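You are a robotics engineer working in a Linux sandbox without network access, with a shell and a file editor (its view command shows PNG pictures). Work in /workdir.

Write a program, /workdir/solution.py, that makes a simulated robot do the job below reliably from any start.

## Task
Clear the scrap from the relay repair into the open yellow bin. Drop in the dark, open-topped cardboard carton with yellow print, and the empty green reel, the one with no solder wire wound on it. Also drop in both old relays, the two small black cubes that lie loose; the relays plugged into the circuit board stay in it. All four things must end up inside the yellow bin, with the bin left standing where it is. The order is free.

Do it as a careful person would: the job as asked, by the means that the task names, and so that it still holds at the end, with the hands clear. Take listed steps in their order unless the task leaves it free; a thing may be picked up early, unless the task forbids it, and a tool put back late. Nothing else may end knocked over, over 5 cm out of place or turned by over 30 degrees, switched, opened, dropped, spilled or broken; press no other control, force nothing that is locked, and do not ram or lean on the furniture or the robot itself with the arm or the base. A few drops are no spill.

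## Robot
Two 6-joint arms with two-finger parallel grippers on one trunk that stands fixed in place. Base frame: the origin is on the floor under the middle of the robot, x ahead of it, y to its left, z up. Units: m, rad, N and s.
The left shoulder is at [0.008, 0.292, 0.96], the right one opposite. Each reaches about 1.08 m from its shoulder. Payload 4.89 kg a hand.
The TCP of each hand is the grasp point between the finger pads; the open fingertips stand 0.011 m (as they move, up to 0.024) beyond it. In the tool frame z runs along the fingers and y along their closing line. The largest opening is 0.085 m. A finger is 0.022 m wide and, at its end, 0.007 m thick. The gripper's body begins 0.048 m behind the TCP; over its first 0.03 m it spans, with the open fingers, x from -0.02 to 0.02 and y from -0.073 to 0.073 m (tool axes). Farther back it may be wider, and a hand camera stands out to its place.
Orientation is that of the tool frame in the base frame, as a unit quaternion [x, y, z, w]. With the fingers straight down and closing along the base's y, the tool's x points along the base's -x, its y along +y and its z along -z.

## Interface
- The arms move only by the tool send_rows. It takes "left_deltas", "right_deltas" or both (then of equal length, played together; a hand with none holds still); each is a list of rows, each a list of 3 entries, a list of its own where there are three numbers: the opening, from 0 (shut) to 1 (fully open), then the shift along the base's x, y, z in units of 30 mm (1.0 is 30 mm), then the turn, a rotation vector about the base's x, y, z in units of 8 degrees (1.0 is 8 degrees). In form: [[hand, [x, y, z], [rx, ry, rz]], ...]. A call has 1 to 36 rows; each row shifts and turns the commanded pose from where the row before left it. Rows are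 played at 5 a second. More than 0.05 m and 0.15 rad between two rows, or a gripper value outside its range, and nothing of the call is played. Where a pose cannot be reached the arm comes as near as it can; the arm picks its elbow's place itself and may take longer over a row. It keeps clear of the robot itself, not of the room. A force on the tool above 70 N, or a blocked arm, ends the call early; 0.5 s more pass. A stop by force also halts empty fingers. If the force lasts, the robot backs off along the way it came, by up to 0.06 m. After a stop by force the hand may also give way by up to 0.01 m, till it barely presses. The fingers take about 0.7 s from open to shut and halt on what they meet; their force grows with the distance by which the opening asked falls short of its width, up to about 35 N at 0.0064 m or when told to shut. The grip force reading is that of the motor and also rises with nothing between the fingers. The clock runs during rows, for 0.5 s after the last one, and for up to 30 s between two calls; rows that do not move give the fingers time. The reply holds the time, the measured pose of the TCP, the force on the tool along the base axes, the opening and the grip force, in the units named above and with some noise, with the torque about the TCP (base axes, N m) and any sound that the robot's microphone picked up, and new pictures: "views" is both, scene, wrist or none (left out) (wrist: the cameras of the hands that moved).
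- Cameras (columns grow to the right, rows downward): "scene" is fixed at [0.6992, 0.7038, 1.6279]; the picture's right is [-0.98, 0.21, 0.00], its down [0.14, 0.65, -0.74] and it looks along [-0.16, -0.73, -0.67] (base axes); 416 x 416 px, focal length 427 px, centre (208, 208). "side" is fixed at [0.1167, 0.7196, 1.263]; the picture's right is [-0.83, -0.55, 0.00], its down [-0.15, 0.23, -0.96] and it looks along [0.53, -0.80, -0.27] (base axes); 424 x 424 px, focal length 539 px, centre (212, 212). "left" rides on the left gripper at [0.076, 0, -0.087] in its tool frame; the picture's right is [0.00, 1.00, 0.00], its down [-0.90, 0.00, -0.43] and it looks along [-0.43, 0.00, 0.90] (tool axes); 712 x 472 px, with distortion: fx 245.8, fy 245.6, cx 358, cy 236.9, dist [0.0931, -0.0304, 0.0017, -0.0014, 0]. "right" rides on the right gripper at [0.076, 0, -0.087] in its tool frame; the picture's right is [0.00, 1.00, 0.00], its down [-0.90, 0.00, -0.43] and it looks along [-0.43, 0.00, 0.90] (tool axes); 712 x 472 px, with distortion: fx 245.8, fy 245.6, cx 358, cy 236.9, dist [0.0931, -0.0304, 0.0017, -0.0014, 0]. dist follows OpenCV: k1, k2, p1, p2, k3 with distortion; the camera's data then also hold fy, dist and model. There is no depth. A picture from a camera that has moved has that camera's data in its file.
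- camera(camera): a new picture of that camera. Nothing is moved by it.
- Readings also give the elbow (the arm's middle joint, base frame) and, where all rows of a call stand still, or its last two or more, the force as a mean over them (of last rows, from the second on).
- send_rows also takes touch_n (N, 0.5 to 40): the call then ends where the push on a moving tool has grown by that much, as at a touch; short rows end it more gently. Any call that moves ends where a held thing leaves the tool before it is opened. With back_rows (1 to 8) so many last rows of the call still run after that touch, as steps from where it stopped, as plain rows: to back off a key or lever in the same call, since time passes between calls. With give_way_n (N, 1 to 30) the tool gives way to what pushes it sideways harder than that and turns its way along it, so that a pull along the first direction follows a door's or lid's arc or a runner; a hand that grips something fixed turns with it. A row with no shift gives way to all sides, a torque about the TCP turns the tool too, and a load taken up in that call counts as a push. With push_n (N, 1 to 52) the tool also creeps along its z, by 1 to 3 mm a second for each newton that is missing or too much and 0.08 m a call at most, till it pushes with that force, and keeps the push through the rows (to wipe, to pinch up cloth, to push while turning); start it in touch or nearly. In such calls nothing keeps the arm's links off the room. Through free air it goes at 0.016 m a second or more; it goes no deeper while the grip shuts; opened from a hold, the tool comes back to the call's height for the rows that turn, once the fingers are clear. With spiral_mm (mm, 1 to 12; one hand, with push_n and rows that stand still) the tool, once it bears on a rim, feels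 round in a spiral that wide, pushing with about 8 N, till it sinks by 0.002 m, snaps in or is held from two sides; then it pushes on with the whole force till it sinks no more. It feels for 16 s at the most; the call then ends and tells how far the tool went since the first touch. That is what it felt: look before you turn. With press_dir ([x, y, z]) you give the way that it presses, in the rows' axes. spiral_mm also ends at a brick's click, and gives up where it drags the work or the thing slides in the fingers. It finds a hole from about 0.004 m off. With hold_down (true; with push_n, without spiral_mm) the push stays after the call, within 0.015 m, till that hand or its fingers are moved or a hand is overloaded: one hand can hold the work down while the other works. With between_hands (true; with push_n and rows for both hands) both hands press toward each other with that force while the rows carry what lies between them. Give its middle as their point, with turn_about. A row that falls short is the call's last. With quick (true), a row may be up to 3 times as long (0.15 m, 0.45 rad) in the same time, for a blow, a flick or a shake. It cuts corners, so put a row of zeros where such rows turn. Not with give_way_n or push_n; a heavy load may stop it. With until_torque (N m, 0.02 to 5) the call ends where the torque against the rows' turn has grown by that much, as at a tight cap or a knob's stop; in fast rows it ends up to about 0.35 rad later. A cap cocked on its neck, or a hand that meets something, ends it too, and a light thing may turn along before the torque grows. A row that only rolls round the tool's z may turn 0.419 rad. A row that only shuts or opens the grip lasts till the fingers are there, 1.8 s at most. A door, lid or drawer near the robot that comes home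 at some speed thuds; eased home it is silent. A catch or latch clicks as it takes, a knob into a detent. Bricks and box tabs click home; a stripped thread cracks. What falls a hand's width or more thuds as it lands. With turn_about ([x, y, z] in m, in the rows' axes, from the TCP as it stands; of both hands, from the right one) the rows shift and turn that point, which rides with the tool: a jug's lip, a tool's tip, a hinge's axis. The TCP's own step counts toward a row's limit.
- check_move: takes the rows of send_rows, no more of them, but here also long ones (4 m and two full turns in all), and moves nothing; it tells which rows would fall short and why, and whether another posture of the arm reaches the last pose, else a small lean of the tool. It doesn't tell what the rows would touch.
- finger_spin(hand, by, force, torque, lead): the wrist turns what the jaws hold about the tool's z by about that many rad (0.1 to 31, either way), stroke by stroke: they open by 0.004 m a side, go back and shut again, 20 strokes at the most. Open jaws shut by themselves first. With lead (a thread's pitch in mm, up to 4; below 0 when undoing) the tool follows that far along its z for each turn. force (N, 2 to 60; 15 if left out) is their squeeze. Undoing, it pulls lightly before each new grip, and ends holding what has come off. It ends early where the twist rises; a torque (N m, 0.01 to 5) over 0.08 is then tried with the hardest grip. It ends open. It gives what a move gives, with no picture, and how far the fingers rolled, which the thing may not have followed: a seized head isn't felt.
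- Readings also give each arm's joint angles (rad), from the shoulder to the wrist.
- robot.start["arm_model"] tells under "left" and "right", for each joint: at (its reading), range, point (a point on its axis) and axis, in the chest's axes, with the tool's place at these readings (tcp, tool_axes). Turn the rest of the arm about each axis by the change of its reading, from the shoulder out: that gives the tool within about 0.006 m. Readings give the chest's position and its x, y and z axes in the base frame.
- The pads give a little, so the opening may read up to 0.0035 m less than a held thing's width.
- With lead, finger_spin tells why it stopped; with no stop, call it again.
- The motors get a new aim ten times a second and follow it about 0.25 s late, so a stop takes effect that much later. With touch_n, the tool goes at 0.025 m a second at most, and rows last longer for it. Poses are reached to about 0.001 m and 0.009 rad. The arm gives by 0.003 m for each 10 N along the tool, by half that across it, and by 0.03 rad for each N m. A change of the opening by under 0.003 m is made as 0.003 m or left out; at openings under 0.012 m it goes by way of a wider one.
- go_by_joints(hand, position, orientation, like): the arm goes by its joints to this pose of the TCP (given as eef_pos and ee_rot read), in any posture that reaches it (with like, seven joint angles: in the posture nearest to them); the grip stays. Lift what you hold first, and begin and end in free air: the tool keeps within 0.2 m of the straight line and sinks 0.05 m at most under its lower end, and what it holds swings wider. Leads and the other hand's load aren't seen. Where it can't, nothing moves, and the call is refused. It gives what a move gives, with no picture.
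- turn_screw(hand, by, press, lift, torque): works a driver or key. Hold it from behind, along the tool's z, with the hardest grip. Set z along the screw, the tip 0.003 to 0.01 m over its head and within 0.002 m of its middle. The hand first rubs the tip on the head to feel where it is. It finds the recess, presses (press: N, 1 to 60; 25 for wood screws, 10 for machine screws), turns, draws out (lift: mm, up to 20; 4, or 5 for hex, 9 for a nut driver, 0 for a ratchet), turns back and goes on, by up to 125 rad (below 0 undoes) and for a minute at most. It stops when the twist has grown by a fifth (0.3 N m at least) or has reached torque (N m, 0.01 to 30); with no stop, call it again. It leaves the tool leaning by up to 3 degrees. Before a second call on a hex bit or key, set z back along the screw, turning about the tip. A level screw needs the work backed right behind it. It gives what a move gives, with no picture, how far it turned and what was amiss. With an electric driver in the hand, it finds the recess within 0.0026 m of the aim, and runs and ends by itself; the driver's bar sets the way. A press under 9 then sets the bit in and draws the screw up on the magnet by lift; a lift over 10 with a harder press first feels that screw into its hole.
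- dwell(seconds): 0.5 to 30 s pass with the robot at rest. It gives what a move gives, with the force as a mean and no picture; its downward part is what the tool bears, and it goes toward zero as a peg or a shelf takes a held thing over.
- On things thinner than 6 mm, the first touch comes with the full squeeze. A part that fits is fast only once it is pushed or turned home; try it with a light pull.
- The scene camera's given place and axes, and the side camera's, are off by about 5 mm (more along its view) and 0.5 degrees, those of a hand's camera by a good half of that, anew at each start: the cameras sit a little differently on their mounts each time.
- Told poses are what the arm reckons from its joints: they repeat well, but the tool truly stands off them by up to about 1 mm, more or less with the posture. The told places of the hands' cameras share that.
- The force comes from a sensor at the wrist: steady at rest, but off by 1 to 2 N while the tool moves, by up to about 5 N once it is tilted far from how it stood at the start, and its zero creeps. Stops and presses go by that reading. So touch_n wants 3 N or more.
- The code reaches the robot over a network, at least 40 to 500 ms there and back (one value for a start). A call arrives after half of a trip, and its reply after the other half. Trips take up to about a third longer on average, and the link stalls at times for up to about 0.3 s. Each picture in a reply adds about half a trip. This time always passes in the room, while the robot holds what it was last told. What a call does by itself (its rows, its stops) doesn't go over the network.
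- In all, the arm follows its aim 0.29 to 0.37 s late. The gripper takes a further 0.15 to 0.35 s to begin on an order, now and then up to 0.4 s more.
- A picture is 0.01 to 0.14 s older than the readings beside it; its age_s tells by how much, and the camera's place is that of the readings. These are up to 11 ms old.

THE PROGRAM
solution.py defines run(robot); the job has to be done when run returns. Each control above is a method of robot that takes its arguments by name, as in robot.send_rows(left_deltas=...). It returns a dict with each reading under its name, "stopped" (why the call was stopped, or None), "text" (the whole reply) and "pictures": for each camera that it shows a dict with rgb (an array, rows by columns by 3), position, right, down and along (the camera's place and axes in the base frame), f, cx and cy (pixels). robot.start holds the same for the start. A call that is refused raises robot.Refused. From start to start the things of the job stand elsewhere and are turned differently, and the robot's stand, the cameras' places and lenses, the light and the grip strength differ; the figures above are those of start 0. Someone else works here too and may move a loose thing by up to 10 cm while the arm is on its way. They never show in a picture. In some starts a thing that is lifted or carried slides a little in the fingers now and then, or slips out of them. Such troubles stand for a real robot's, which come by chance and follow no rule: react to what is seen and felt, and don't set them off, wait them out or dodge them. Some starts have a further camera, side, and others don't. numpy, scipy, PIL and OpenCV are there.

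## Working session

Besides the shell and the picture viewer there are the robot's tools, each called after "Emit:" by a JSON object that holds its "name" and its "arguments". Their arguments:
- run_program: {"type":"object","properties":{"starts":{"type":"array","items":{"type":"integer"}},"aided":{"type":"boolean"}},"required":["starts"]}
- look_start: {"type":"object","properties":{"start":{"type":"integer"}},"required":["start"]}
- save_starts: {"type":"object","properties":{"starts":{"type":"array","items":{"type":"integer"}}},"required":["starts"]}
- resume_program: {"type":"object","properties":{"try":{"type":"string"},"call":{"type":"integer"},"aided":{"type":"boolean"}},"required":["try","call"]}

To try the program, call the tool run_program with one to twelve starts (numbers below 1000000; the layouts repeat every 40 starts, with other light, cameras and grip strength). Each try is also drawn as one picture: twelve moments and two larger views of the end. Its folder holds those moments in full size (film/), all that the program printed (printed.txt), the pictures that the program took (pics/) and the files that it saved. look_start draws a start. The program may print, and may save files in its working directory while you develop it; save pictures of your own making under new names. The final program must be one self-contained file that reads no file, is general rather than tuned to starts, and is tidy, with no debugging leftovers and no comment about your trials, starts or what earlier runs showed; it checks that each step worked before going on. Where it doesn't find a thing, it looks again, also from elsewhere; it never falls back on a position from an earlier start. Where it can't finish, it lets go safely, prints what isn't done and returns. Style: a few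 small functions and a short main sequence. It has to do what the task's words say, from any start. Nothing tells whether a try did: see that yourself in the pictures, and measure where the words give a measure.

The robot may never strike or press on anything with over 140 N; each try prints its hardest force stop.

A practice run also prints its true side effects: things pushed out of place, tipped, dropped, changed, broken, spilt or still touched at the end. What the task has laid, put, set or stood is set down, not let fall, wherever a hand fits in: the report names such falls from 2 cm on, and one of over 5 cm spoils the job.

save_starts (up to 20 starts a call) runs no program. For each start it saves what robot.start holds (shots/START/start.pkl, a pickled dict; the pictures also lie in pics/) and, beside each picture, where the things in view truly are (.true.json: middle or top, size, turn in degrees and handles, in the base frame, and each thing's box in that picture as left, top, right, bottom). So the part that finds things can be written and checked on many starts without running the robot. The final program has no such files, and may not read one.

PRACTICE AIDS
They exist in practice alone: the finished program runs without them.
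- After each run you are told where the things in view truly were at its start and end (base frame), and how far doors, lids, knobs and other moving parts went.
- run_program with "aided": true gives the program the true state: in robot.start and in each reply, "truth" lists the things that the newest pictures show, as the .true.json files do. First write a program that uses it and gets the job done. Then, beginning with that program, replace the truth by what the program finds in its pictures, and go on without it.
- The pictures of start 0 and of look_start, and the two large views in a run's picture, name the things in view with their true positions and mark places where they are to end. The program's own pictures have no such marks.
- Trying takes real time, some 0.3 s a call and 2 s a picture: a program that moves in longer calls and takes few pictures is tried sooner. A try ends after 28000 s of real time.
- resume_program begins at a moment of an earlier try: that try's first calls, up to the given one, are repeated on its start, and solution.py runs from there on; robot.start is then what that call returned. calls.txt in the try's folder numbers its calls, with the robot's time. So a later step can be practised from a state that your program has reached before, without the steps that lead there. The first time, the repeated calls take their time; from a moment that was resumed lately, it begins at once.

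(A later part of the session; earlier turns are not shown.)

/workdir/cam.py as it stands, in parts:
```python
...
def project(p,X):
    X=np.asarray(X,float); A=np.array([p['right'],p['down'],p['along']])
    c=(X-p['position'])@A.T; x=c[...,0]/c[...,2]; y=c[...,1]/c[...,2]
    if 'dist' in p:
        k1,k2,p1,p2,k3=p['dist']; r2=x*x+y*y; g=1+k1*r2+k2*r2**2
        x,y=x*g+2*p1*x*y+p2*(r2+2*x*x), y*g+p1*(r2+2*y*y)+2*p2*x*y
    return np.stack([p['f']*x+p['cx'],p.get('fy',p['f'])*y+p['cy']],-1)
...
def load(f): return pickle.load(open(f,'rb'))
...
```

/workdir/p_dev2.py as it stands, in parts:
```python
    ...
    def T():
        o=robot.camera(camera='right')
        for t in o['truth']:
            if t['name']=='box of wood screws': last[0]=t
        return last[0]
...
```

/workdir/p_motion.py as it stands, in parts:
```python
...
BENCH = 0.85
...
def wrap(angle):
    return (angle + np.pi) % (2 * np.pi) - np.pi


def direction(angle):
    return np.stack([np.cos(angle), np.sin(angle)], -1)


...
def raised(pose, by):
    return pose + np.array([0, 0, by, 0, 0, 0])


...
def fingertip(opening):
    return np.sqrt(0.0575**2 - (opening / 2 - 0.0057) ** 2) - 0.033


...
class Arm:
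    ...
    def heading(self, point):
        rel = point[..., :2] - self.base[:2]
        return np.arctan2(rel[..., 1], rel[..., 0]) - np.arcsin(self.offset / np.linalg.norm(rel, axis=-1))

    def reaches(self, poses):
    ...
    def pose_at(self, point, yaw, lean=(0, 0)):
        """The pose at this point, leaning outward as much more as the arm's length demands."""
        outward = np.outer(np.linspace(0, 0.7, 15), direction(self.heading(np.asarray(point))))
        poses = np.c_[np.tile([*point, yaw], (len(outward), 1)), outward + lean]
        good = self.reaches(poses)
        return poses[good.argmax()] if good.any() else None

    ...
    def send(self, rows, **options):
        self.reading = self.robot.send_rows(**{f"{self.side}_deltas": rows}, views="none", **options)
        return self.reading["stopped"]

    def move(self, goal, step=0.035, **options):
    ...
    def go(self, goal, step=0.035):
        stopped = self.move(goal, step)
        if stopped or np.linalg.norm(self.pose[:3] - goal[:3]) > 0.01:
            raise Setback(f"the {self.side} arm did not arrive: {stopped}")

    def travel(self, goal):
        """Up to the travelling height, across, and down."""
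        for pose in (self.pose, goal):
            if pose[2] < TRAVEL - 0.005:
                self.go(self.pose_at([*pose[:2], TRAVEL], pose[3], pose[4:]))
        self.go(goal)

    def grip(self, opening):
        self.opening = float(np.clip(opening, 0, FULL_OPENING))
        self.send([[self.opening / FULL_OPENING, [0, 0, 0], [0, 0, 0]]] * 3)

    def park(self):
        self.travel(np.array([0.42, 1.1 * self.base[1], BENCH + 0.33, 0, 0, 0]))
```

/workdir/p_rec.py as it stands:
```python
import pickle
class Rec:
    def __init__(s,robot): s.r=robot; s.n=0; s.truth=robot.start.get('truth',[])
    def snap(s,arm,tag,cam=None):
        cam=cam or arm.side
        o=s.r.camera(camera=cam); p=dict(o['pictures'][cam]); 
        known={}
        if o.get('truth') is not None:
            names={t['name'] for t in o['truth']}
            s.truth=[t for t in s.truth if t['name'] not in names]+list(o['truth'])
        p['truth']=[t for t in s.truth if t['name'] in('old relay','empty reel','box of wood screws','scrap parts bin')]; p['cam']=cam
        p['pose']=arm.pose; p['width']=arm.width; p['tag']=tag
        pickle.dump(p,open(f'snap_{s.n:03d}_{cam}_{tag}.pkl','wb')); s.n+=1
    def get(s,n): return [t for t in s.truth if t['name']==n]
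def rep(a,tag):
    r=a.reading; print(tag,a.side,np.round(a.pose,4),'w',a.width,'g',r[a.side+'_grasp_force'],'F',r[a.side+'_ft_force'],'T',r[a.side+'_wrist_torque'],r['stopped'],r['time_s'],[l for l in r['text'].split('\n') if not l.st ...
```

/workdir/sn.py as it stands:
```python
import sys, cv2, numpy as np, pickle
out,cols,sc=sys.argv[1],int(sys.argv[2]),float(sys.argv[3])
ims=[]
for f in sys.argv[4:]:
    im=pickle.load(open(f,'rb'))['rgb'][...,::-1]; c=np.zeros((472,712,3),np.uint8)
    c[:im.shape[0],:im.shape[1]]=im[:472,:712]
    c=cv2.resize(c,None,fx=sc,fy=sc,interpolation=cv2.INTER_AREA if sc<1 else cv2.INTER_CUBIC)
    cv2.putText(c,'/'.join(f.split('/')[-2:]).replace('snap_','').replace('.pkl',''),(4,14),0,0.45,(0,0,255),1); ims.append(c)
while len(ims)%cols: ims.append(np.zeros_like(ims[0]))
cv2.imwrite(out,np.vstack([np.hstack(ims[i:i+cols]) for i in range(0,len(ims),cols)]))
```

```bash
cd /workdir; cat > p_dev3.py <<'E'
def run(robot):
    rec=Rec(robot); L,R=Arm(robot,'left'),Arm(robot,'right')
    rng=np.random.default_rng(int(1e4*robot.start['left_eef_pos'][0]))
    R.park(); a=L
    def views(name,i,tag,h):
        for dy in(0.6,-0.6):
            c=np.array(get(name)['centre'])
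            a.travel(a.pose_at([c[0],c[1],BENCH+0.16],a.heading(c)*0.5+dy)); rec.snap(a,tag)
    def get(name): return min(rec.get(name),key=lambda t:t['centre'][0])
    B=np.array(rec.get('scrap parts bin')[0]['centre'])
    for name,tag,n in(('empty reel','reel',3),('old relay','relay',4),('box of wood screws','carton',3)):
        if tag=='carton': L.park(); a=R
        for it in range(n):
            t=get(name)
            if tag!='relay' and 20<t['tilt']<160: break
            if np.linalg.norm(np.array(t['centre'][:2])-B[:2])<0.13 or t['centre'][2]<0.8: break
            op=dict(reel=0.065,relay=0.036,carton=0.035)[tag]; a.grip(op)
            for k in range(2):
                t=get(name); c=np.array(t['centre']); y=-0.09; z=BENCH+0.006+fingertip(0.017 if tag=='relay' else 0.04); xy=c[:2]
                if tag=='carton': y=wrap(2*(np.radians(t['yaw'])-np.pi/2))/2; xy=c[:2]+0.05*direction(y+np.pi/2); z=BENCH+0.044
                g=np.r_[xy,z,y,0,0]
                if not a.reaches(raised(g,0.065)): g=np.r_[xy-0.008*direction(y),z+0.002,y,0.35*direction(y)]
                a.travel(raised(g,0.065)) if k==0 else a.go(raised(g,0.065))
                rec.snap(a,tag+'hover')
            a.move(g,0.01); a.grip(0); w=a.width
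            up=a.pose_at([*g[:2],g[2]+0.125],g[3],g[4:]); s=a.move(up,0.02)
            if not s:
                goal=a.pose_at([B[0],0.5*(B[1]-0.3) if tag!='carton' else -0.15,up[2]],y+rng.uniform(-.7,.7)); goal[:2]+=rng.uniform(-.03,.03,2)
                goal=a.pose_at(goal[:3],goal[3])
                s=a.move(goal,0.025)
            if not s:
                d=direction(rng.uniform(0,6.28))*0.024/0.03
                rows=[[0,[*d,0],[0,0,0.5]]]*1+[[1 if tag!='relay' else .6,[*d,0],[0,0,0.5]]]*4
                a.send(rows); a.opening=0.085; how='released'
            else: how='SLIP' if 'left the' in s else s[:40]
            p=a.pose; a.grip(0.085); a.robot.dwell(seconds=2); rec.snap(a,tag+'after'); rec.snap(a,tag+'after','scene'); t=get(name)
            print(tag,w,how,np.round(p[:3],3),'->',t['centre'],'tilt',t['tilt'])
            if t['centre'][2]>0.8: views(name,0,tag,0.15)
E
cat p_motion.py p_rec.py p_dev3.py > solution.py
```

```text
(no output)
```

Emit:
{"name": "run_program", "arguments": {"starts": [0,10,25,29], "aided": true}}

```text
start 0: the program ran to its end; ended at 340 s after 216 calls; force stops 0; side effects: none; picture: runs/006_start0/film.png
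truly, at the start (base frame, m): box of wood screws middle [0.701, -0.47, 0.876], turned 173.0 degrees; scrap parts bin middle [0.625, 0.296, 0.9], turned 122.0 degrees; empty reel middle [0.742, -0.186, 0.862], turned -34.0 degrees; old relay middle [0.844, -0.004, 0.861], turned 15.0 degrees; old relay middle [0.866, -0.002, 0.861], turned -135.0 degrees
truly, at the end (base frame, m): box of wood screws middle [0.687, -0.232, 0.876], turned 161.0 degrees; scrap parts bin middle [0.625, 0.296, 0.9], turned 122.0 degrees; empty reel middle [0.717, -0.019, 0.871], turned -144.0 degrees; old relay middle [0.659, 0.112, 0.859], turned -91.0 degrees; old relay middle [0.866, -0.002, 0.861], turned -135.0 degrees; red test clip middle [0.812, -0.228, 0.858], turned -90.0 degrees; test key middle [0.884, -0.352, 0.878], slid to -0.0 (shut 0.0, open 0.002); old toothbrush middle [0.9, -0.156, 0.861], turned -118.0 degrees; relay tester middle [0.9, -0.325, 0.868], turned -90.0 degrees; red meter lead middle [0.833, -0.415, 0.853]; twin-core board lead middle [0.926, -0.259, 0.855]; round battery lid middle [0.923, -0.06, 0.855], turned -102.0 degrees; flat coin cell middle [0.954, -0.104, 0.855], turned -20.0 degrees; key tag middle [0.947, -0.056, 0.855], turned -106.0 degrees; old coin cell middle [0.962, -0.076, 0.855], turned -60.0 degrees; red meter probe middle [0.98, -0.395, 0.856], turned -90.0 degrees
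truly, parts that move: test key slides from 0 (shut) to 2 (open) mm: -0 at the start, -0 to -0 on the way, -0 at the end; black tweezers leg turns from 0 (shut) to 2 (open) degrees: -0 at the start, -0 to -0 on the way, -0 at the end; cover flap turns from 0 (shut) to 110 (open) degrees: -0 at the start, -0 to -0 on the way, -0 at the end; key ring turns from -70 (shut) to 70 (open) degrees: -0 at the start, -0 to -0 on the way, -0 at the end; meter dial turns from 0 (shut) to 120 (open) degrees: 0 at the start, 0 to 0 on the way, 0 at the end; top drawer slides from 0 (shut) to 455 (open) mm: 0 at the start, 0 to 0 on the way, 0 at the end
reel 0.0 released [0.614 0.109 1.006] -> [0.758, -0.098, 0.862] tilt 0
reel 0.0403 released [ 0.735 -0.05   1.004] -> [0.717, -0.019, 0.871] tilt 90
relay 0.017 released [0.728 0.016 1.008] -> [0.629, 0.022, 0.859] tilt 180
relay 0.0177 released [0.54  0.049 1.005] -> [0.609, 0.008, 0.859] tilt 180
relay 0.0236 released [0.713 0.082 1.005] -> [0.673, 0.096, 0.859] tilt 90
relay 0.017 released [0.665 0.127 1.006] -> [0.659, 0.112, 0.859] tilt 90
carton 0.0037 SLIP [ 0.652 -0.153  1.018] -> [0.715, -0.178, 0.876] tilt 0
carton 0.0037 released [ 0.528 -0.191  1.019] -> [0.532, -0.147, 0.876] tilt 0
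carton 0.0037 released [ 0.659 -0.278  1.02 ] -> [0.687, -0.232, 0.876] tilt 0

start 10: the program ran to its end; ended at 293 s after 185 calls; force stops 0; side effects: old relay on the floor; picture: runs/006_start10/film.png
truly, at the start (base frame, m): box of wood screws middle [0.554, -0.324, 0.876], turned 128.0 degrees; scrap parts bin middle [0.67, 0.314, 0.9], turned 32.0 degrees; empty reel middle [0.717, 0.053, 0.862], turned 159.0 degrees; old relay middle [0.844, -0.003, 0.861], turned 15.0 degrees; old relay middle [0.866, -0.001, 0.861], turned -135.0 degrees; red test clip middle [0.812, -0.228, 0.858], turned -90.0 degrees; new relay middle [0.836, 0.097, 0.863], turned -96.0 degrees
truly, at the end (base frame, m): box of wood screws middle [0.652, -0.147, 0.876], turned -121.0 degrees; scrap parts bin middle [0.67, 0.314, 0.9], turned 32.0 degrees; empty reel middle [0.58, -0.26, 0.87], turned -121.0 degrees; old relay middle [0.251, 0.861, 0.009], turned -52.0 degrees; old relay middle [0.866, -0.002, 0.861], turned -24.0 degrees; red test clip middle [0.812, -0.228, 0.858], turned -90.0 degrees; old toothbrush middle [0.9, -0.156, 0.861], turned -118.0 degrees; round battery lid middle [0.923, -0.06, 0.855], turned -102.0 degrees; twin-core board lead middle [0.926, -0.258, 0.855]; test key middle [0.884, -0.352, 0.878], slid to -0.0 (shut 0.0, open 0.002); relay tester middle [0.9, -0.325, 0.868], turned -90.0 degrees; new relay middle [0.836, 0.097, 0.863], turned -96.0 degrees; flat coin cell middle [0.954, -0.104, 0.855], turned -20.0 degrees; key tag middle [0.947, -0.056, 0.855], turned -106.0 degrees; new relay middle [0.856, 0.095, 0.863], turned -96.0 degrees; old coin cell middle [0.962, -0.076, 0.855], turned -60.0 degrees
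truly, parts that move: cover flap turns from 0 (shut) to 110 (open) degrees: -0 at the start, -0 to -0 on the way, -0 at the end; key ring turns from -70 (shut) to 70 (open) degrees: -0 at the start, -0 to -0 on the way, -0 at the end; black tweezers leg turns from 0 (shut) to 2 (open) degrees: -0 at the start, -0 to -0 on the way, -0 at the end; test key slides from 0 (shut) to 2 (open) mm: -0 at the start, -0 to -0 on the way, -0 at the end
reel 0.0394 released [ 0.62  -0.066  1.004] -> [0.659, -0.013, 0.862] tilt 0
reel 0.0406 released [ 0.812 -0.022  1.004] -> [0.714, -0.031, 0.871] tilt 90
relay 0.0172 released [ 0.74  -0.081  1.007] -> [0.732, -0.031, 0.858] tilt 90
relay 0.0218 released [0.632 0.104 1.006] -> [0.795, 0.181, 0.862] tilt 90
relay 0.0226 released [0.575 0.08  1.005] -> [0.251, 0.861, 0.009] tilt 90
carton 0.0035 released [ 0.726 -0.241  1.018] -> [0.743, -0.196, 0.878] tilt 2
carton 0.0039 released [ 0.76  -0.091  1.019] -> [0.759, -0.128, 0.878] tilt 2
carton 0.0043 released [ 0.691 -0.032  1.018] -> [0.652, -0.147, 0.876] tilt 0

start 25: the program ran to its end; ended at 383 s after 240 calls; force stops 0; side effects: empty reel on the floor; picture: runs/006_start25/film.png
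truly, at the start (base frame, m): box of wood screws middle [0.619, -0.37, 0.876], turned -17.0 degrees; scrap parts bin middle [0.683, 0.364, 0.9], turned -106.0 degrees; empty reel middle [0.72, -0.055, 0.862], turned 114.0 degrees; old relay middle [0.894, -0.004, 0.861], turned 15.0 degrees; old relay middle [0.916, -0.002, 0.861], turned -135.0 degrees
truly, at the end (base frame, m): box of wood screws middle [0.687, -0.167, 0.876], turned 35.0 degrees; scrap parts bin middle [0.683, 0.364, 0.9], turned -106.0 degrees; empty reel middle [-0.395, -0.14, 0.012], turned -90.0 degrees; old relay middle [0.725, 0.122, 0.859], turned 70.0 degrees; old relay middle [0.916, -0.002, 0.861], turned 50.0 degrees; red test clip middle [0.862, -0.228, 0.858], turned -90.0 degrees; old toothbrush middle [0.95, -0.156, 0.861], turned -118.0 degrees; test key middle [0.934, -0.352, 0.878], slid to -0.0 (shut 0.0, open 0.002); relay tester middle [0.95, -0.325, 0.868], turned -90.0 degrees; twin-core board lead middle [0.976, -0.259, 0.855]; round battery lid middle [0.973, -0.06, 0.855], turned -102.0 degrees; red meter lead middle [0.883, -0.415, 0.853]; flat coin cell middle [1.004, -0.104, 0.855], turned -20.0 degrees; new relay middle [0.886, 0.097, 0.863], turned -96.0 degrees; key tag middle [0.997, -0.056, 0.855], turned -106.0 degrees; new relay middle [0.906, 0.095, 0.863], turned -96.0 degrees
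truly, parts that move: cover flap turns from 0 (shut) to 110 (open) degrees: -0 at the start, -0 to -0 on the way, -0 at the end; key ring turns from -70 (shut) to 70 (open) degrees: -0 at the start, -0 to -0 on the way, -0 at the end; test key slides from 0 (shut) to 2 (open) mm: -0 at the start, -0 to -0 on the way, -0 at the end; top drawer slides from 0 (shut) to 455 (open) mm: 0 at the start, 0 to 0 on the way, 0 at the end; black tweezers leg turns from 0 (shut) to 2 (open) degrees: -0 at the start, -0 to -0 on the way, -0 at the end
reel 0.0405 released [0.795 0.016 1.004] -> [0.753, 0.014, 0.862] tilt 0
reel 0.0396 released [ 0.646 -0.113  1.003] -> [0.665, -0.051, 0.862] tilt 0
reel 0.0393 SLIP [0.663 0.029 1.003] -> [0.697, -0.142, 0.862] tilt 180
relay 0.0177 released [ 0.655 -0.06   1.008] -> [0.661, -0.004, 0.858] tilt 90
relay 0.0177 released [0.616 0.092 1.005] -> [0.666, 0.063, 0.859] tilt 0
relay 0.0177 released [5.860e-01 1.000e-03 1.005e+00] -> [0.567, -0.027, 0.859] tilt 90
relay 0.0228 released [0.565 0.044 1.006] -> [0.725, 0.122, 0.859] tilt 0
carton 0.0036 released [ 0.802 -0.08   1.02 ] -> [0.793, -0.142, 0.878] tilt 2
carton 0.0036 released [ 0.6   -0.066  1.019] -> [0.674, -0.125, 0.876] tilt 0
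carton 0.0036 released [ 0.807 -0.138  1.019] -> [0.687, -0.167, 0.876] tilt 0

start 29: the program ran to its end; ended at 264 s after 161 calls; force stops 0; side effects: none; picture: runs/006_start29/film.png
truly, at the start (base frame, m): box of wood screws middle [0.583, -0.291, 0.876], turned -150.0 degrees; scrap parts bin middle [0.587, 0.408, 0.9], turned -178.0 degrees; empty reel middle [0.579, -0.08, 0.862], turned 92.0 degrees; old relay middle [0.844, 0.047, 0.861], turned 15.0 degrees; old relay middle [0.866, 0.049, 0.861], turned -135.0 degrees
truly, at the end (base frame, m): box of wood screws middle [0.303, 0.066, 0.036], turned 148.0 degrees; scrap parts bin middle [0.587, 0.408, 0.9], turned -178.0 degrees; empty reel middle [0.695, 0.066, 0.871], turned 89.0 degrees; old relay middle [0.618, -0.008, 0.859], turned -69.0 degrees; old relay middle [0.866, 0.049, 0.861], turned -129.0 degrees; red test clip middle [0.812, -0.178, 0.858], turned -90.0 degrees
truly, parts that move: test key slides from 0 (shut) to 2 (open) mm: -0 at the start, -0 to -0 on the way, -0 at the end; cover flap turns from 0 (shut) to 110 (open) degrees: -0 at the start, -0 to -0 on the way, -0 at the end; key ring turns from -70 (shut) to 70 (open) degrees: -0 at the start, -0 to -0 on the way, -0 at the end; black tweezers leg turns from 0 (shut) to 2 (open) degrees: -0 at the start, -0 to -0 on the way, -0 at the end
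reel 0.0404 released [ 0.537 -0.03   1.004] -> [0.563, 0.04, 0.862] tilt 0
reel 0.0404 released [0.728 0.068 1.004] -> [0.695, 0.066, 0.871] tilt 90
relay 0.0172 released [0.494 0.052 1.005] -> [0.524, 0.138, 0.858] tilt 90
relay 0.0172 released [0.496 0.045 1.005] -> [0.592, -0.058, 0.858] tilt 90
relay 0.0172 released [ 0.508 -0.028  1.006] -> [0.609, 0.002, 0.859] tilt 90
relay 0.0172 released [ 0.661 -0.064  1.006] -> [0.618, -0.008, 0.859] tilt 90
carton 0.0036 released [ 0.465 -0.097  1.018] -> [0.303, 0.066, 0.036] tilt 90
```

```bash
cd /workdir; python3 sn.py v/a.png 4 0.56 runs/004_start8/snap_00*survey.pkl runs/004_start8/snap_*_{relay,bin,binheld,relayhover}.pkl
```

```text
(no output)
```

View /workdir/v/a.png

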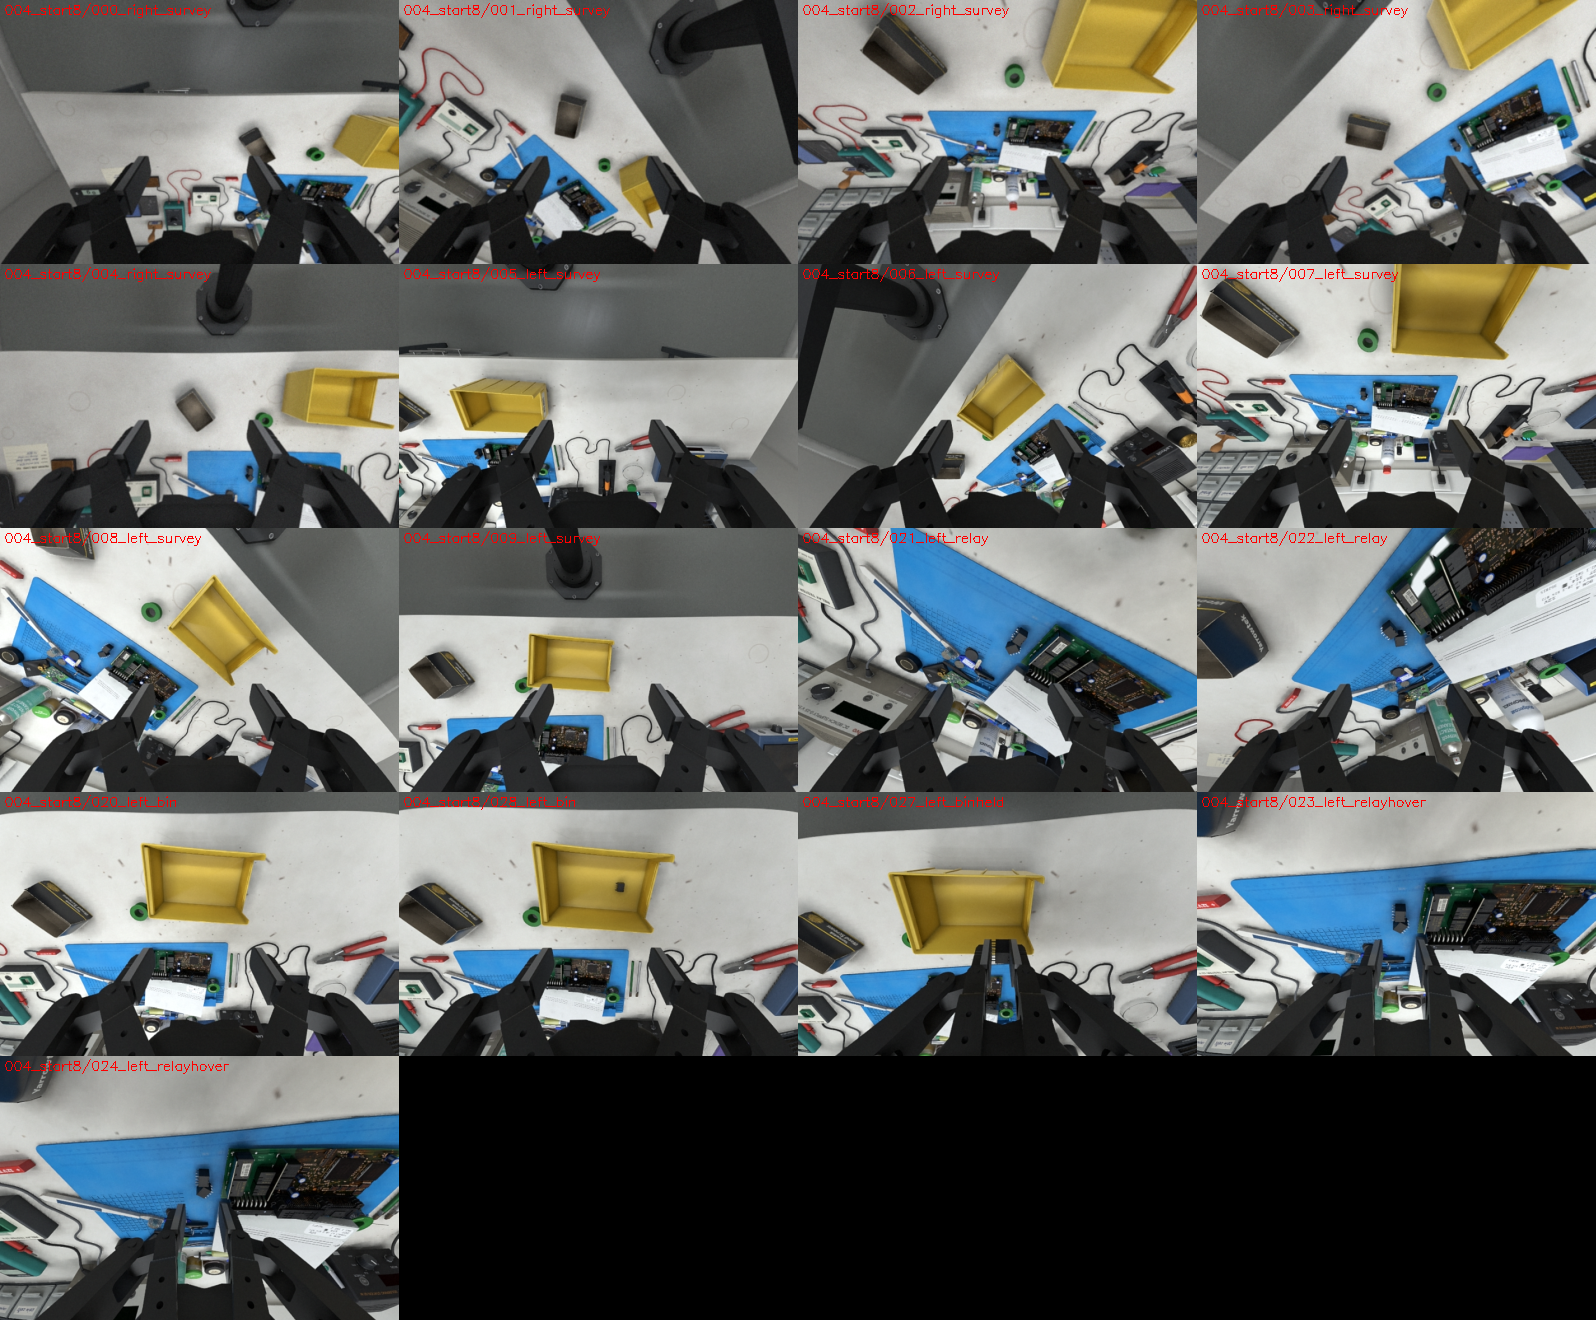

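```bash
cd /workdir; cat > t.py <<'E'
from cam import *; import glob, itertools, time
from scipy.optimize import least_squares
from scipy.spatial.transform import Rotation as Rot
np.set_printoptions(precision=1,suppress=True)
sift=cv2.SIFT_create(contrastThreshold=0.02)
def feats(p):
    K=np.array([[p['f'],0,p['cx']],[0,p['fy'],p['cy']],[0,0,1]])
    g=cv2.cvtColor(p['rgb'],cv2.COLOR_RGB2GRAY); m=np.full(g.shape,255,np.uint8); m[410:]=0; m[275:,150:275]=0; m[275:,432:560]=0; m[350:,:275]=0;m[350:,432:]=0
    k,d=sift.detectAndCompute(g,m); uv=np.array([a.pt for a in k])-0.25
    n=cv2.undistortPointsIter(uv.reshape(-1,1,2),K,p['dist'],None,None,(3,50,1e-9)).reshape(-1,2)
    return np.c_[n,np.ones(len(n))],d
def calib(ps):
    F=[feats(p) for p in ps]; A=np.array([[p['right'],p['down'],p['along']] for p in ps]); C=np.array([p['position'] for p in ps])
    I=[];N=[]
    for i,j in itertools.combinations(range(len(ps)),2):
        for a,b in cv2.BFMatcher().knnMatch(F[i][1],F[j][1],k=2):
            if a.distance<0.75*b.distance: I.append((i,j)); N.append((F[i][0][a.queryIdx],F[j][0][a.trainIdx]))
    I=np.array(I);N=np.array(N)
    def rays(x):
        n=N@Rot.from_rotvec(x[3:6]*1e-3).as_matrix().T
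        d=np.einsum('kab,kabc->kac',n,A[I]); c=C[I]+np.einsum('b,kabc->kac',x[:3]*1e-3,A[I])
        return c,d/np.linalg.norm(d,axis=-1,keepdims=True)
    def tri(x):
        c,d=rays(x); n=np.cross(d[:,0],d[:,1]); s=np.linalg.norm(n,axis=1); n/=s[:,None]; b=c[:,1]-c[:,0]
        t=np.einsum('ij,ij->i',np.cross(b,d[:,1]),n)/s
        return np.einsum('ij,ij->i',b,n)/np.maximum(t,0.1)*246,c[:,0]+d[:,0]*t[:,None],t,s
    x=np.zeros(6); e,P,t,s=tri(x); k=(abs(e)<10)&(t>0.1)&(t<1.2)&(s>0.1); I=I[k];N=N[k]
    r=least_squares(lambda x:np.r_[tri(x)[0],x[:3]/3*0.5,x[3:]/5*0.5],x,loss='soft_l1',f_scale=0.5)
    e,P,t,s=tri(r.x); k=(abs(e)<1)&(s>0.25)&(P[:,2]>0.8)
    z=P[k,2]; g=np.arange(0.8,0.95,0.0005); dens=np.exp(-((z[:,None]-g)/0.002)**2).sum(0)
    return r.x,len(e),np.median(abs(e)),np.sqrt(np.diag(np.linalg.inv(r.jac.T@r.jac)))*0.5,g[dens.argmax()]*1000,np.percentile(z,[5,15,30])*1000
for s in (0,8,3):
    for c in('right','left'):
        ps=[load(f) for f in sorted(glob.glob(f'runs/004_start{s}/snap*{c}_survey.pkl'))]
        t=time.time(); print(s,c,*calib(ps),round(time.time()-t,2))
        print('    ',calib(ps[:4])[0],calib(ps[1:])[0], calib(ps+[load(f) for f in sorted(glob.glob(f'runs/004_start{s}/snap*{c}_*.pkl')) if 'survey' not in f and 'held' not in f and 'shut' not in f and 'down' not in f])[0])
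ims=[]
for i in range(8):
    s=load(f'shots/{i}/start.pkl'); p=s['pictures']['left']
    R=Rot.from_quat(s['left_ee_rot']); print(i,1000*R.inv().apply(p['position']-s['left_eef_pos']))
    im=cv2.resize(p['rgb'][265:325,225:490],None,fx=3,fy=3,interpolation=cv2.INTER_CUBIC)
    for y in(1,-1):
      for x,yy in((0.011,0.0427),(0.011,0.0497),(-0.011,0.0427)):
        q=(project(p,R.apply([x,y*yy,0.011])+s['left_eef_pos'])-[225,265]+.5)*3; cv2.circle(im,tuple(q.astype(int)),2,(255,0,255),-1)
    ims.append(im)
cv2.imwrite('v/a.png',np.vstack([np.hstack(ims[i:i+2]) for i in range(0,8,2)])[...,::-1])
E
python3 t.py
```

```text
0 right [ 3.  -2.6 -3.7  0.2  3.3  0.6] 340 0.2931841718112066 [0.5 0.5 0.4 0.9 0.9 0.8] 849.4999999999945 [848.7 849.8 853.9] 0.56
     [ 2.9 -2.4 -3.1  1.8  3.5  1.7] [ 2.9 -3.7 -3.6 -1.3  3.9  2.3] [ 3.4 -3.  -3.9  0.2  2.5  1.1]
0 left [ 3.3 -1.  -1.7 -3.4  0.1 -5.6] 303 0.36536706260206075 [0.5 0.5 0.4 1.  1.  0.9] 849.9999999999945 [847.4 849.2 851.8] 0.43
     [ 2.2 -2.8 -0.8 -5.6  1.5 -5.8] [ 3.3 -0.6 -1.6 -3.   0.  -4.1] [ 1.8 -1.6 -1.3 -4.8  1.7 -4.7]
8 right [ 1.3 -0.8 -0.2  1.6  4.2 -0.2] 283 0.4259092648920697 [0.6 0.6 0.5 1.  1.1 0.9] 856.4999999999939 [845.1 848.5 851.9] 0.44
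     [ 2.2 -2.   0.5  1.4  3.2  0.9] [ 1.  -0.1 -0.6  2.1  5.1 -2.1] [ 1.   0.  -1.   1.5  4.4 -1.9]
8 left [-0.3 -1.2 -1.5 -0.2  0.2 -0.3] 217 0.4060102462437556 [0.5 0.6 0.5 1.2 0.9 1.2] 851.4999999999943 [846.4 849.8 852.1] 0.4
     [ 0.1  0.3 -3.   1.1  0.3 -0.5] [-0.1 -1.8 -1.2 -1.3 -0.5 -0.4] [-1.9  0.2 -3.3  2.1  3.2 -0.7]
3 right [ 1.8 -0.9 -3.2 -1.5  2.5 -0.9] 278 0.36603190354086085 [0.5 0.5 0.4 0.9 0.9 1.2] 850.9999999999944 [844.  849.1 851.9] 0.4
     [ 2.9 -2.5 -2.5 -4.5  0.8 -1.4] [ 1.8 -0.3 -3.2 -1.2  2.6 -2.5] [ 1.6 -0.9 -3.  -2.2  3.2 -3.5]
3 left [ 0.7 -0.   1.9 -1.7  2.9 -5.7] 232 0.3757526281073944 [0.7 0.6 0.4 1.2 1.2 1. ] 849.9999999999945 [847.2 848.6 850.3] 0.36
     [ 0.3 -1.5  3.3 -2.6  3.3 -5.9] [ 0.5  0.7  1.6 -0.8  3.1 -4.4] [ 0.6  0.2  2.3 -3.6  2.6 -2.6]
0 [ 76.4  -1.3 -86.1]
1 [ 75.6  -0.5 -86.2]
2 [ 75.4   1.2 -86. ]
3 [ 77.4   0.1 -86.2]
4 [ 75.3  -0.9 -86. ]
5 [ 77.6  -1.2 -85.9]
6 [ 77.3   0.3 -86.1]
7 [ 75.2   0.7 -86.2]
```

View /workdir/v/a.png

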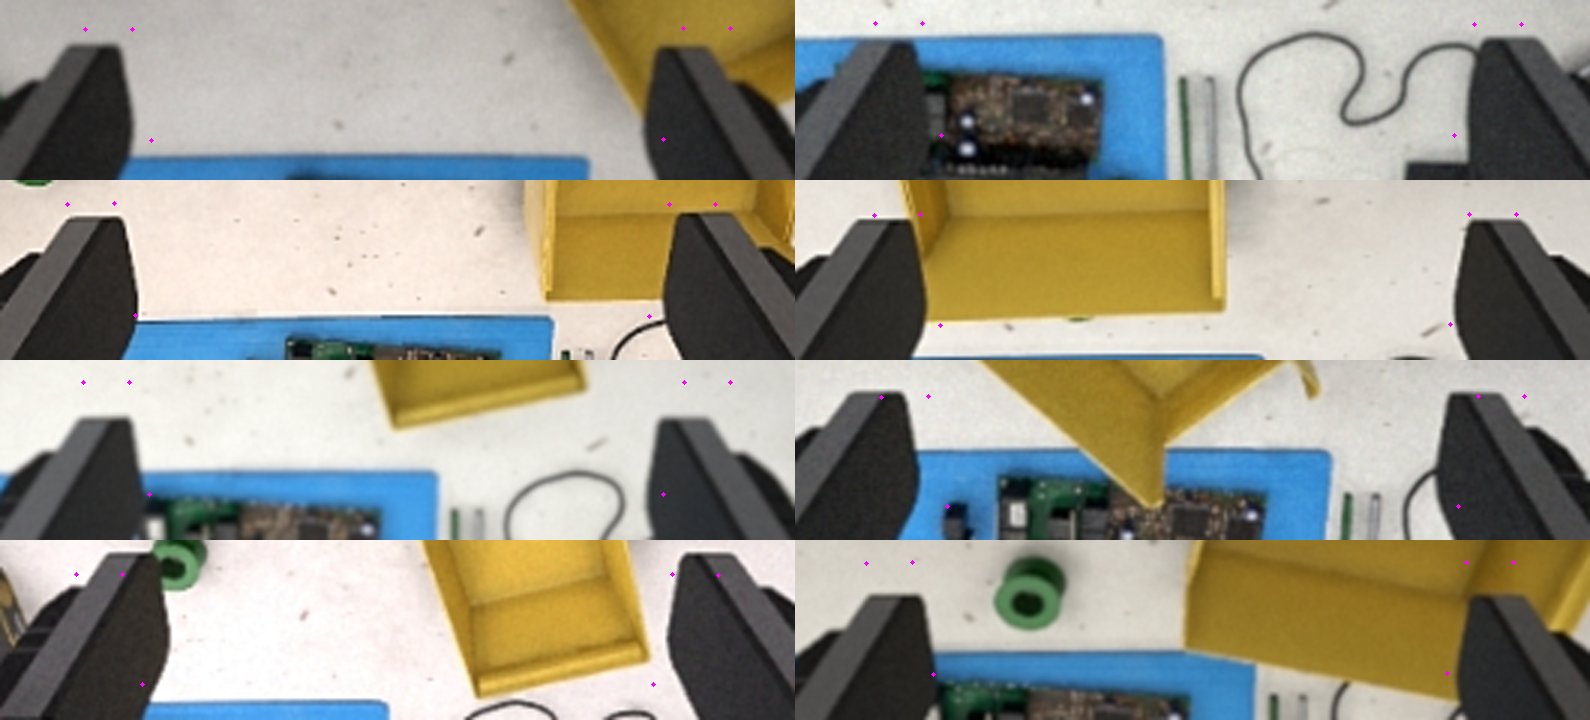

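```bash
cd /workdir; cat > s0_head.py <<'E'
"""Clears the scrap of a relay repair (two relays, an empty reel, a carton) into the yellow bin.

Heights count from the bench top, which is measured at the outset. A pose is the array
(x, y, z, yaw, lean x, lean y) of the TCP; the lean is the way the fingers point off the vertical.
"""
import itertools
from dataclasses import dataclass, replace

import cv2
import numpy as np
from scipy.optimize import least_squares
from scipy.spatial.transform import Rotation

DOWN = Rotation.from_quat([0, 1, 0, 0])
FULL_OPENING = 0.085
TRAVEL_HEIGHT = 0.185
MAT_TOP = 0.003
BIN_FLOOR = 0.006


class Setback(Exception):
    """A step did not work out."""


# ---------------------------------------------------------------- geometry

def wrap(angle):
    return (angle + np.pi) % (2 * np.pi) - np.pi


def direction(angle):
    return np.stack([np.cos(angle), np.sin(angle)], -1)


def distance(a, b):
    return np.linalg.norm(a[..., :2] - b[..., :2], axis=-1)


def grid(*axes):
    return np.array(list(itertools.product(*axes)), float)


def spin(angle):
    return Rotation.from_rotvec(np.multiply.outer(angle, [0, 0, 1.0]))


def tip_over(lean):
    return Rotation.from_rotvec(lean @ np.array([[0, -1.0, 0], [1.0, 0, 0]]))


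def attitude(pose):
    return tip_over(pose[..., 4:]) * spin(pose[..., 3]) * DOWN


def raised(pose, by):
    return pose + np.multiply.outer(by, [0, 0, 1.0, 0, 0, 0])


def carried(poses, points):
    """Tool-frame points in the bench frame, for one pose or for many."""
    return points @ np.swapaxes(attitude(poses).as_matrix(), -1, -2) + poses[..., None, :3]


def disc(radius):
    return cv2.getStructuringElement(cv2.MORPH_ELLIPSE, (2 * int(radius) + 1,) * 2)


def grown(mask, radius):
    return cv2.dilate(mask.astype(np.uint8), disc(radius)) > 0


def opened(mask, radius):
    return cv2.morphologyEx(mask.astype(np.uint8), cv2.MORPH_OPEN, disc(radius)) > 0


def paint(canvas, points, value=1):
    """Fills the convex hull of the points."""
    hull = cv2.convexHull(np.rint(np.clip(points, -4000, 4000) * 16).astype(np.int32))
    cv2.fillConvexPoly(canvas, hull, value, shift=4)
    return canvas

E
cat > s1_shapes.py <<'E'

# ---------------------------------------------------------------- shapes of the things and of the hand

def slice_at(z, half_x, half_y):
    return grid([-half_x, half_x], [-half_y, half_y], [z])


def cylinder(radius, bottom, top):
    return np.array([[*radius * direction(a), z] for a in np.arange(16) * np.pi / 8 for z in (bottom, top)])


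def tipped(parts, axis, angle):
    """The same parts, turned over and resting on the ground with their middle above the origin."""
    parts = [Rotation.from_euler(axis, angle).apply(part) for part in parts]
    low, high = np.vstack(parts).min(0), np.vstack(parts).max(0)
    return [part - [*(low + high)[:2] / 2, low[2]] for part in parts]


@dataclass(frozen=True, eq=False)
class Kind:
    name: str
    colour: str
    size: float    # roughly, across
    period: float  # the turn after which it looks the same
    rests: dict    # for each way it may lie, its convex parts


BIN_PARTS = [grid([-0.093, 0.091], [-0.058, 0.058], [0, 0.052]),  # the low wall is at +x
             grid([-0.093, 0.091], [0.052, 0.058], [0, 0.1]),
             grid([-0.093, 0.091], [-0.058, -0.052], [0, 0.1]),
             grid([-0.093, -0.083], [-0.058, 0.058], [0, 0.1])]
CARTON_PARTS = [np.vstack([slice_at(0, 0.052, 0.032), slice_at(0.014, 0.0555, 0.0355), slice_at(0.052, 0.046, 0.0275)])]
REEL_PARTS = [cylinder(0.0205, 0, 0.0025), cylinder(0.0205, 0.0215, 0.024), cylinder(0.011, 0, 0.024)]

BIN = Kind("bin", "yellow", 0.15, 2 * np.pi, {"upright": BIN_PARTS})
CARTON = Kind("carton", "dark", 0.09, 2 * np.pi, {
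    "upright": CARTON_PARTS, "upside down": tipped(CARTON_PARTS, "x", np.pi),
    "on its side": tipped(CARTON_PARTS, "x", 1.78), "on its end": tipped(CARTON_PARTS, "y", 1.82)})
REEL = Kind("reel", "green", 0.041, np.pi, {"upright": REEL_PARTS, "on its rim": tipped(REEL_PARTS, "x", np.pi / 2)})
RELAY = Kind("relay", "dark", 0.018, np.pi, {"on its side": [grid([-0.0083, 0.0083], [-0.0067, 0.0067], [0, 0.0165])],
                                            "flat": [grid([-0.0083, 0.0083], [-0.0083, 0.0083], [0, 0.0145])]})


@dataclass(eq=False)
class Thing:
    kind: Kind
    rest: str
    place: np.ndarray  # x, y, yaw
    ground: float = 0.0
    match: float = 0.0

    def placed(self, points):
        c, s = np.cos(self.place[2]), np.sin(self.place[2])
        return points @ np.array([[c, s, 0], [-s, c, 0], [0, 0, 1]]) + [*self.place[:2], self.ground]

    def local(self, points):
        c, s = np.cos(self.place[2]), np.sin(self.place[2])
        return (points[..., :2] - self.place[:2]) @ np.array([[c, -s], [s, c]])

    @property
    def parts(self):
        return [self.placed(part) for part in self.kind.rests[self.rest]]

    @property
    def middle(self):
        return np.r_[self.place[:2], (self.ground + np.vstack(self.parts)[:, 2].max()) / 2]


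def fingertip(opening):
    """How far the fingertips stand beyond the TCP."""
    return np.sqrt(0.0575**2 - (opening / 2 - 0.0057) ** 2) - 0.033


def sheet(corner, a, b, step=0.005):
    u, v = (np.linspace(0, 1, int(np.linalg.norm(edge) / step) + 2) for edge in (a, b))
    return corner + grid(u, v) @ np.array([a, b])


def hand_points(opening):
    """Points on the underside of the fingers, palm, wrist and camera, in the tool frame."""
    y, z = opening / 2, fingertip(opening)
    outline = [(0.011, y, z), (0.011, y + 0.007, z), (0.011, y + 0.008, z - 0.02), (0.014, y + 0.017, z - 0.034),
               (0.016, y + 0.032, z - 0.047), (0.016, 0.064 + y / 6, -0.06 - y / 2)]
    finger = np.vstack([sheet((-x, y0, z0), (2 * x, 0, 0), (0, y1 - y0, z1 - z0))
                        for (_, y0, z0), (x, y1, z1) in zip(outline, outline[1:])])
    palm = sheet((-0.02, -0.035, -0.048), (0.04, 0, 0), (0, 0.07, 0), 0.008)
    wrist = sheet((-0.04, -0.04, -0.085), (0.08, 0, 0), (0, 0.08, 0), 0.01)
    camera = sheet((0.053, -0.025, -0.098), (0.046, 0, 0.022), (0, 0.05, 0), 0.009)
    return np.vstack([finger, finger * [1, -1, 1], palm, wrist, camera])


def hand_blocks(opening):
    """Convex blocks that cover what the hand's own camera sees of it, in the tool frame."""
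    y, z = opening / 2, fingertip(opening)
    pad = np.vstack([grid([-0.011, 0.011], [y, y + 0.008], [z]), grid([-0.014, 0.014], [y, y + 0.02], [z - 0.03])])
    links = np.vstack([grid([-0.02, 0.02], [y, y + 0.018], [z - 0.03]), grid([-0.02, 0.02], [y + 0.034], [z - 0.047]),
                       grid([-0.02, 0.02], [0.005, 0.076], [-0.085])])
    palm = grid([-0.03, 0.03], [-0.04, 0.04], [-0.066, -0.09])
    return [pad, links, palm, pad * [1, -1, 1], links * [1, -1, 1]]

E
cat > s2_vision.py <<'E'

# ---------------------------------------------------------------- seeing

def colour_masks(rgb, visible):
    """Sorts the pixels by their colour relative to the bare bench around them."""
    image = cv2.GaussianBlur(rgb.astype(np.float32), (0, 0), 0.6) + 2
    lowest = image.min(2)
    white = np.median(image[visible & (lowest >= np.percentile(lowest[visible], 80))], axis=0)
    image /= white
    value, tint = image.max(2), np.ptp(image, axis=2) / image.max(2)
    pale = (visible & (tint < 0.12) & (value > 0.68)).astype(np.float32)
    light = [cv2.blur(cv2.blur(layer, (61, 61)), (61, 61)) for layer in (value * pale, pale)]
    image /= ((light[0] + 0.02) / (light[1] + 0.02))[..., None]
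    red, green, blue = image.transpose(2, 0, 1)
    value = image.max(2)
    masks = {"bench": (tint < 0.16) & (value > 0.62),
             "mat": (blue - red > 0.3) & (blue > 1.15 * green),
             "yellow": (green > 1.55 * blue) & (green - blue > 0.13) & (red > green) & (red < 1.45 * green),
             "green": (green > 1.2 * red) & (green > 1.2 * blue) & (green - red > 0.04)}
    masks["dark"] = ~np.any(list(masks.values()), axis=0) & (red < 1.8 * green + 0.1)
    return {name: mask & visible for name, mask in masks.items()}


class View:
    """One undistorted picture of a hand's camera."""

    def __init__(self, picture, mount, bench, blocks):
        self.lens = np.array([[picture["f"], 0, picture["cx"]], [0, picture.get("fy", picture["f"]), picture["cy"]], [0, 0, 1]])
        distortion = np.array(picture.get("dist", np.zeros(5)), float)
        self.rgb = cv2.undistort(picture["rgb"], self.lens, distortion)
        axes = np.array([picture["right"], picture["down"], picture["along"]])
        self.origin = picture["position"] + mount[:3] @ axes - [0, 0, bench]
        self.axes = Rotation.from_rotvec(mount[3:]).as_matrix().T @ axes
        framed = cv2.undistort(np.full(self.rgb.shape[:2], 255, np.uint8), self.lens, distortion) == 255
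        self.visible = framed & ~grown(self.silhouette(blocks), 5)
        self.masks = colour_masks(self.rgb, self.visible)

    def project(self, points):
        seen = (points - self.origin) @ (self.lens @ self.axes).T
        return seen[..., :2] / np.maximum(seen[..., 2:], 0.005)

    def ray(self, pixels):
        return (np.asarray(pixels) - self.lens[:2, 2]) / np.diag(self.lens)[:2] @ self.axes[:2] + self.axes[2]

    def on_plane(self, pixel, height):
        ray = self.ray(pixel)
        return self.origin + ray * (height - self.origin[2]) / min(ray[2], -1e-3)

    def scale(self, point):
        """Pixels per metre at this point."""
        return self.lens[0, 0] / max((point - self.origin) @ self.axes[2], 0.05)

    def silhouette(self, parts):
        canvas = np.zeros(self.rgb.shape[:2], np.uint8)
        for part in parts:
            paint(canvas, self.project(part))
        return canvas > 0
E
cat > off.py <<'E'
import glob, pickle, sys, time, importlib
import numpy as np, cv2
src=''.join(open(f).read() for f in sorted(glob.glob('/workdir/s[0-9]_*.py')))
open('/workdir/sol_mod.py','w').write(src)
from sol_mod import *
import sol_mod as S
np.set_printoptions(precision=3,suppress=True,linewidth=160)
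def load(f): return pickle.load(open(f,'rb'))
def mkview(p,mount=np.zeros(6),bench=0.85):
    pose=np.array(p['pose'],float)
    if pose[2]>0.7: pose=raised(pose,-bench)
    v=View(p,mount,bench,[carried(pose,b) for b in hand_blocks(p['width'])]); v.p=p; return v
COL=dict(bench=(255,255,255),mat=(60,140,255),yellow=(255,220,0),green=(0,200,0),dark=(0,0,0))
def showmask(v):
    o=np.full_like(v.rgb,(200,0,0)); o[~v.visible]=v.rgb[~v.visible]//2+np.uint8([60,0,60])
    for k,c in COL.items(): o[v.masks[k]]=c
    return o
def sheet_out(ims,cols,f='/workdir/v/a.png'):
    ims=list(ims)
    while len(ims)%cols: ims.append(np.zeros_like(ims[0]))
    cv2.imwrite(f,np.vstack([np.hstack(ims[i:i+cols]) for i in range(0,len(ims),cols)])[...,::-1])
E
cat > t.py <<'E'
from off import *
fs=['runs/004_start8/snap_004_right_survey.pkl','runs/004_start8/snap_022_left_relay.pkl','runs/004_start3/snap_028_left_bin.pkl','runs/004_start0/snap_012_right_cartonhover.pkl',sorted(glob.glob('runs/006_start10/*left_relayhover.pkl'))[3],sorted(glob.glob('runs/006_start29/*left_reel.pkl'))[-1]]
ims=[]
for f in fs:
    t=time.time(); v=mkview(load(f)); print(time.time()-t)
    ims+=[cv2.resize(i,None,fx=.6,fy=.6,interpolation=cv2.INTER_AREA) for i in(v.rgb,showmask(v))]
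sheet_out(ims,4)
E
python3 t.py
```

```text
0.13529443740844727
0.11098814010620117
0.10909867286682129
0.1046748161315918
0.1067357063293457
0.10506725311279297
```

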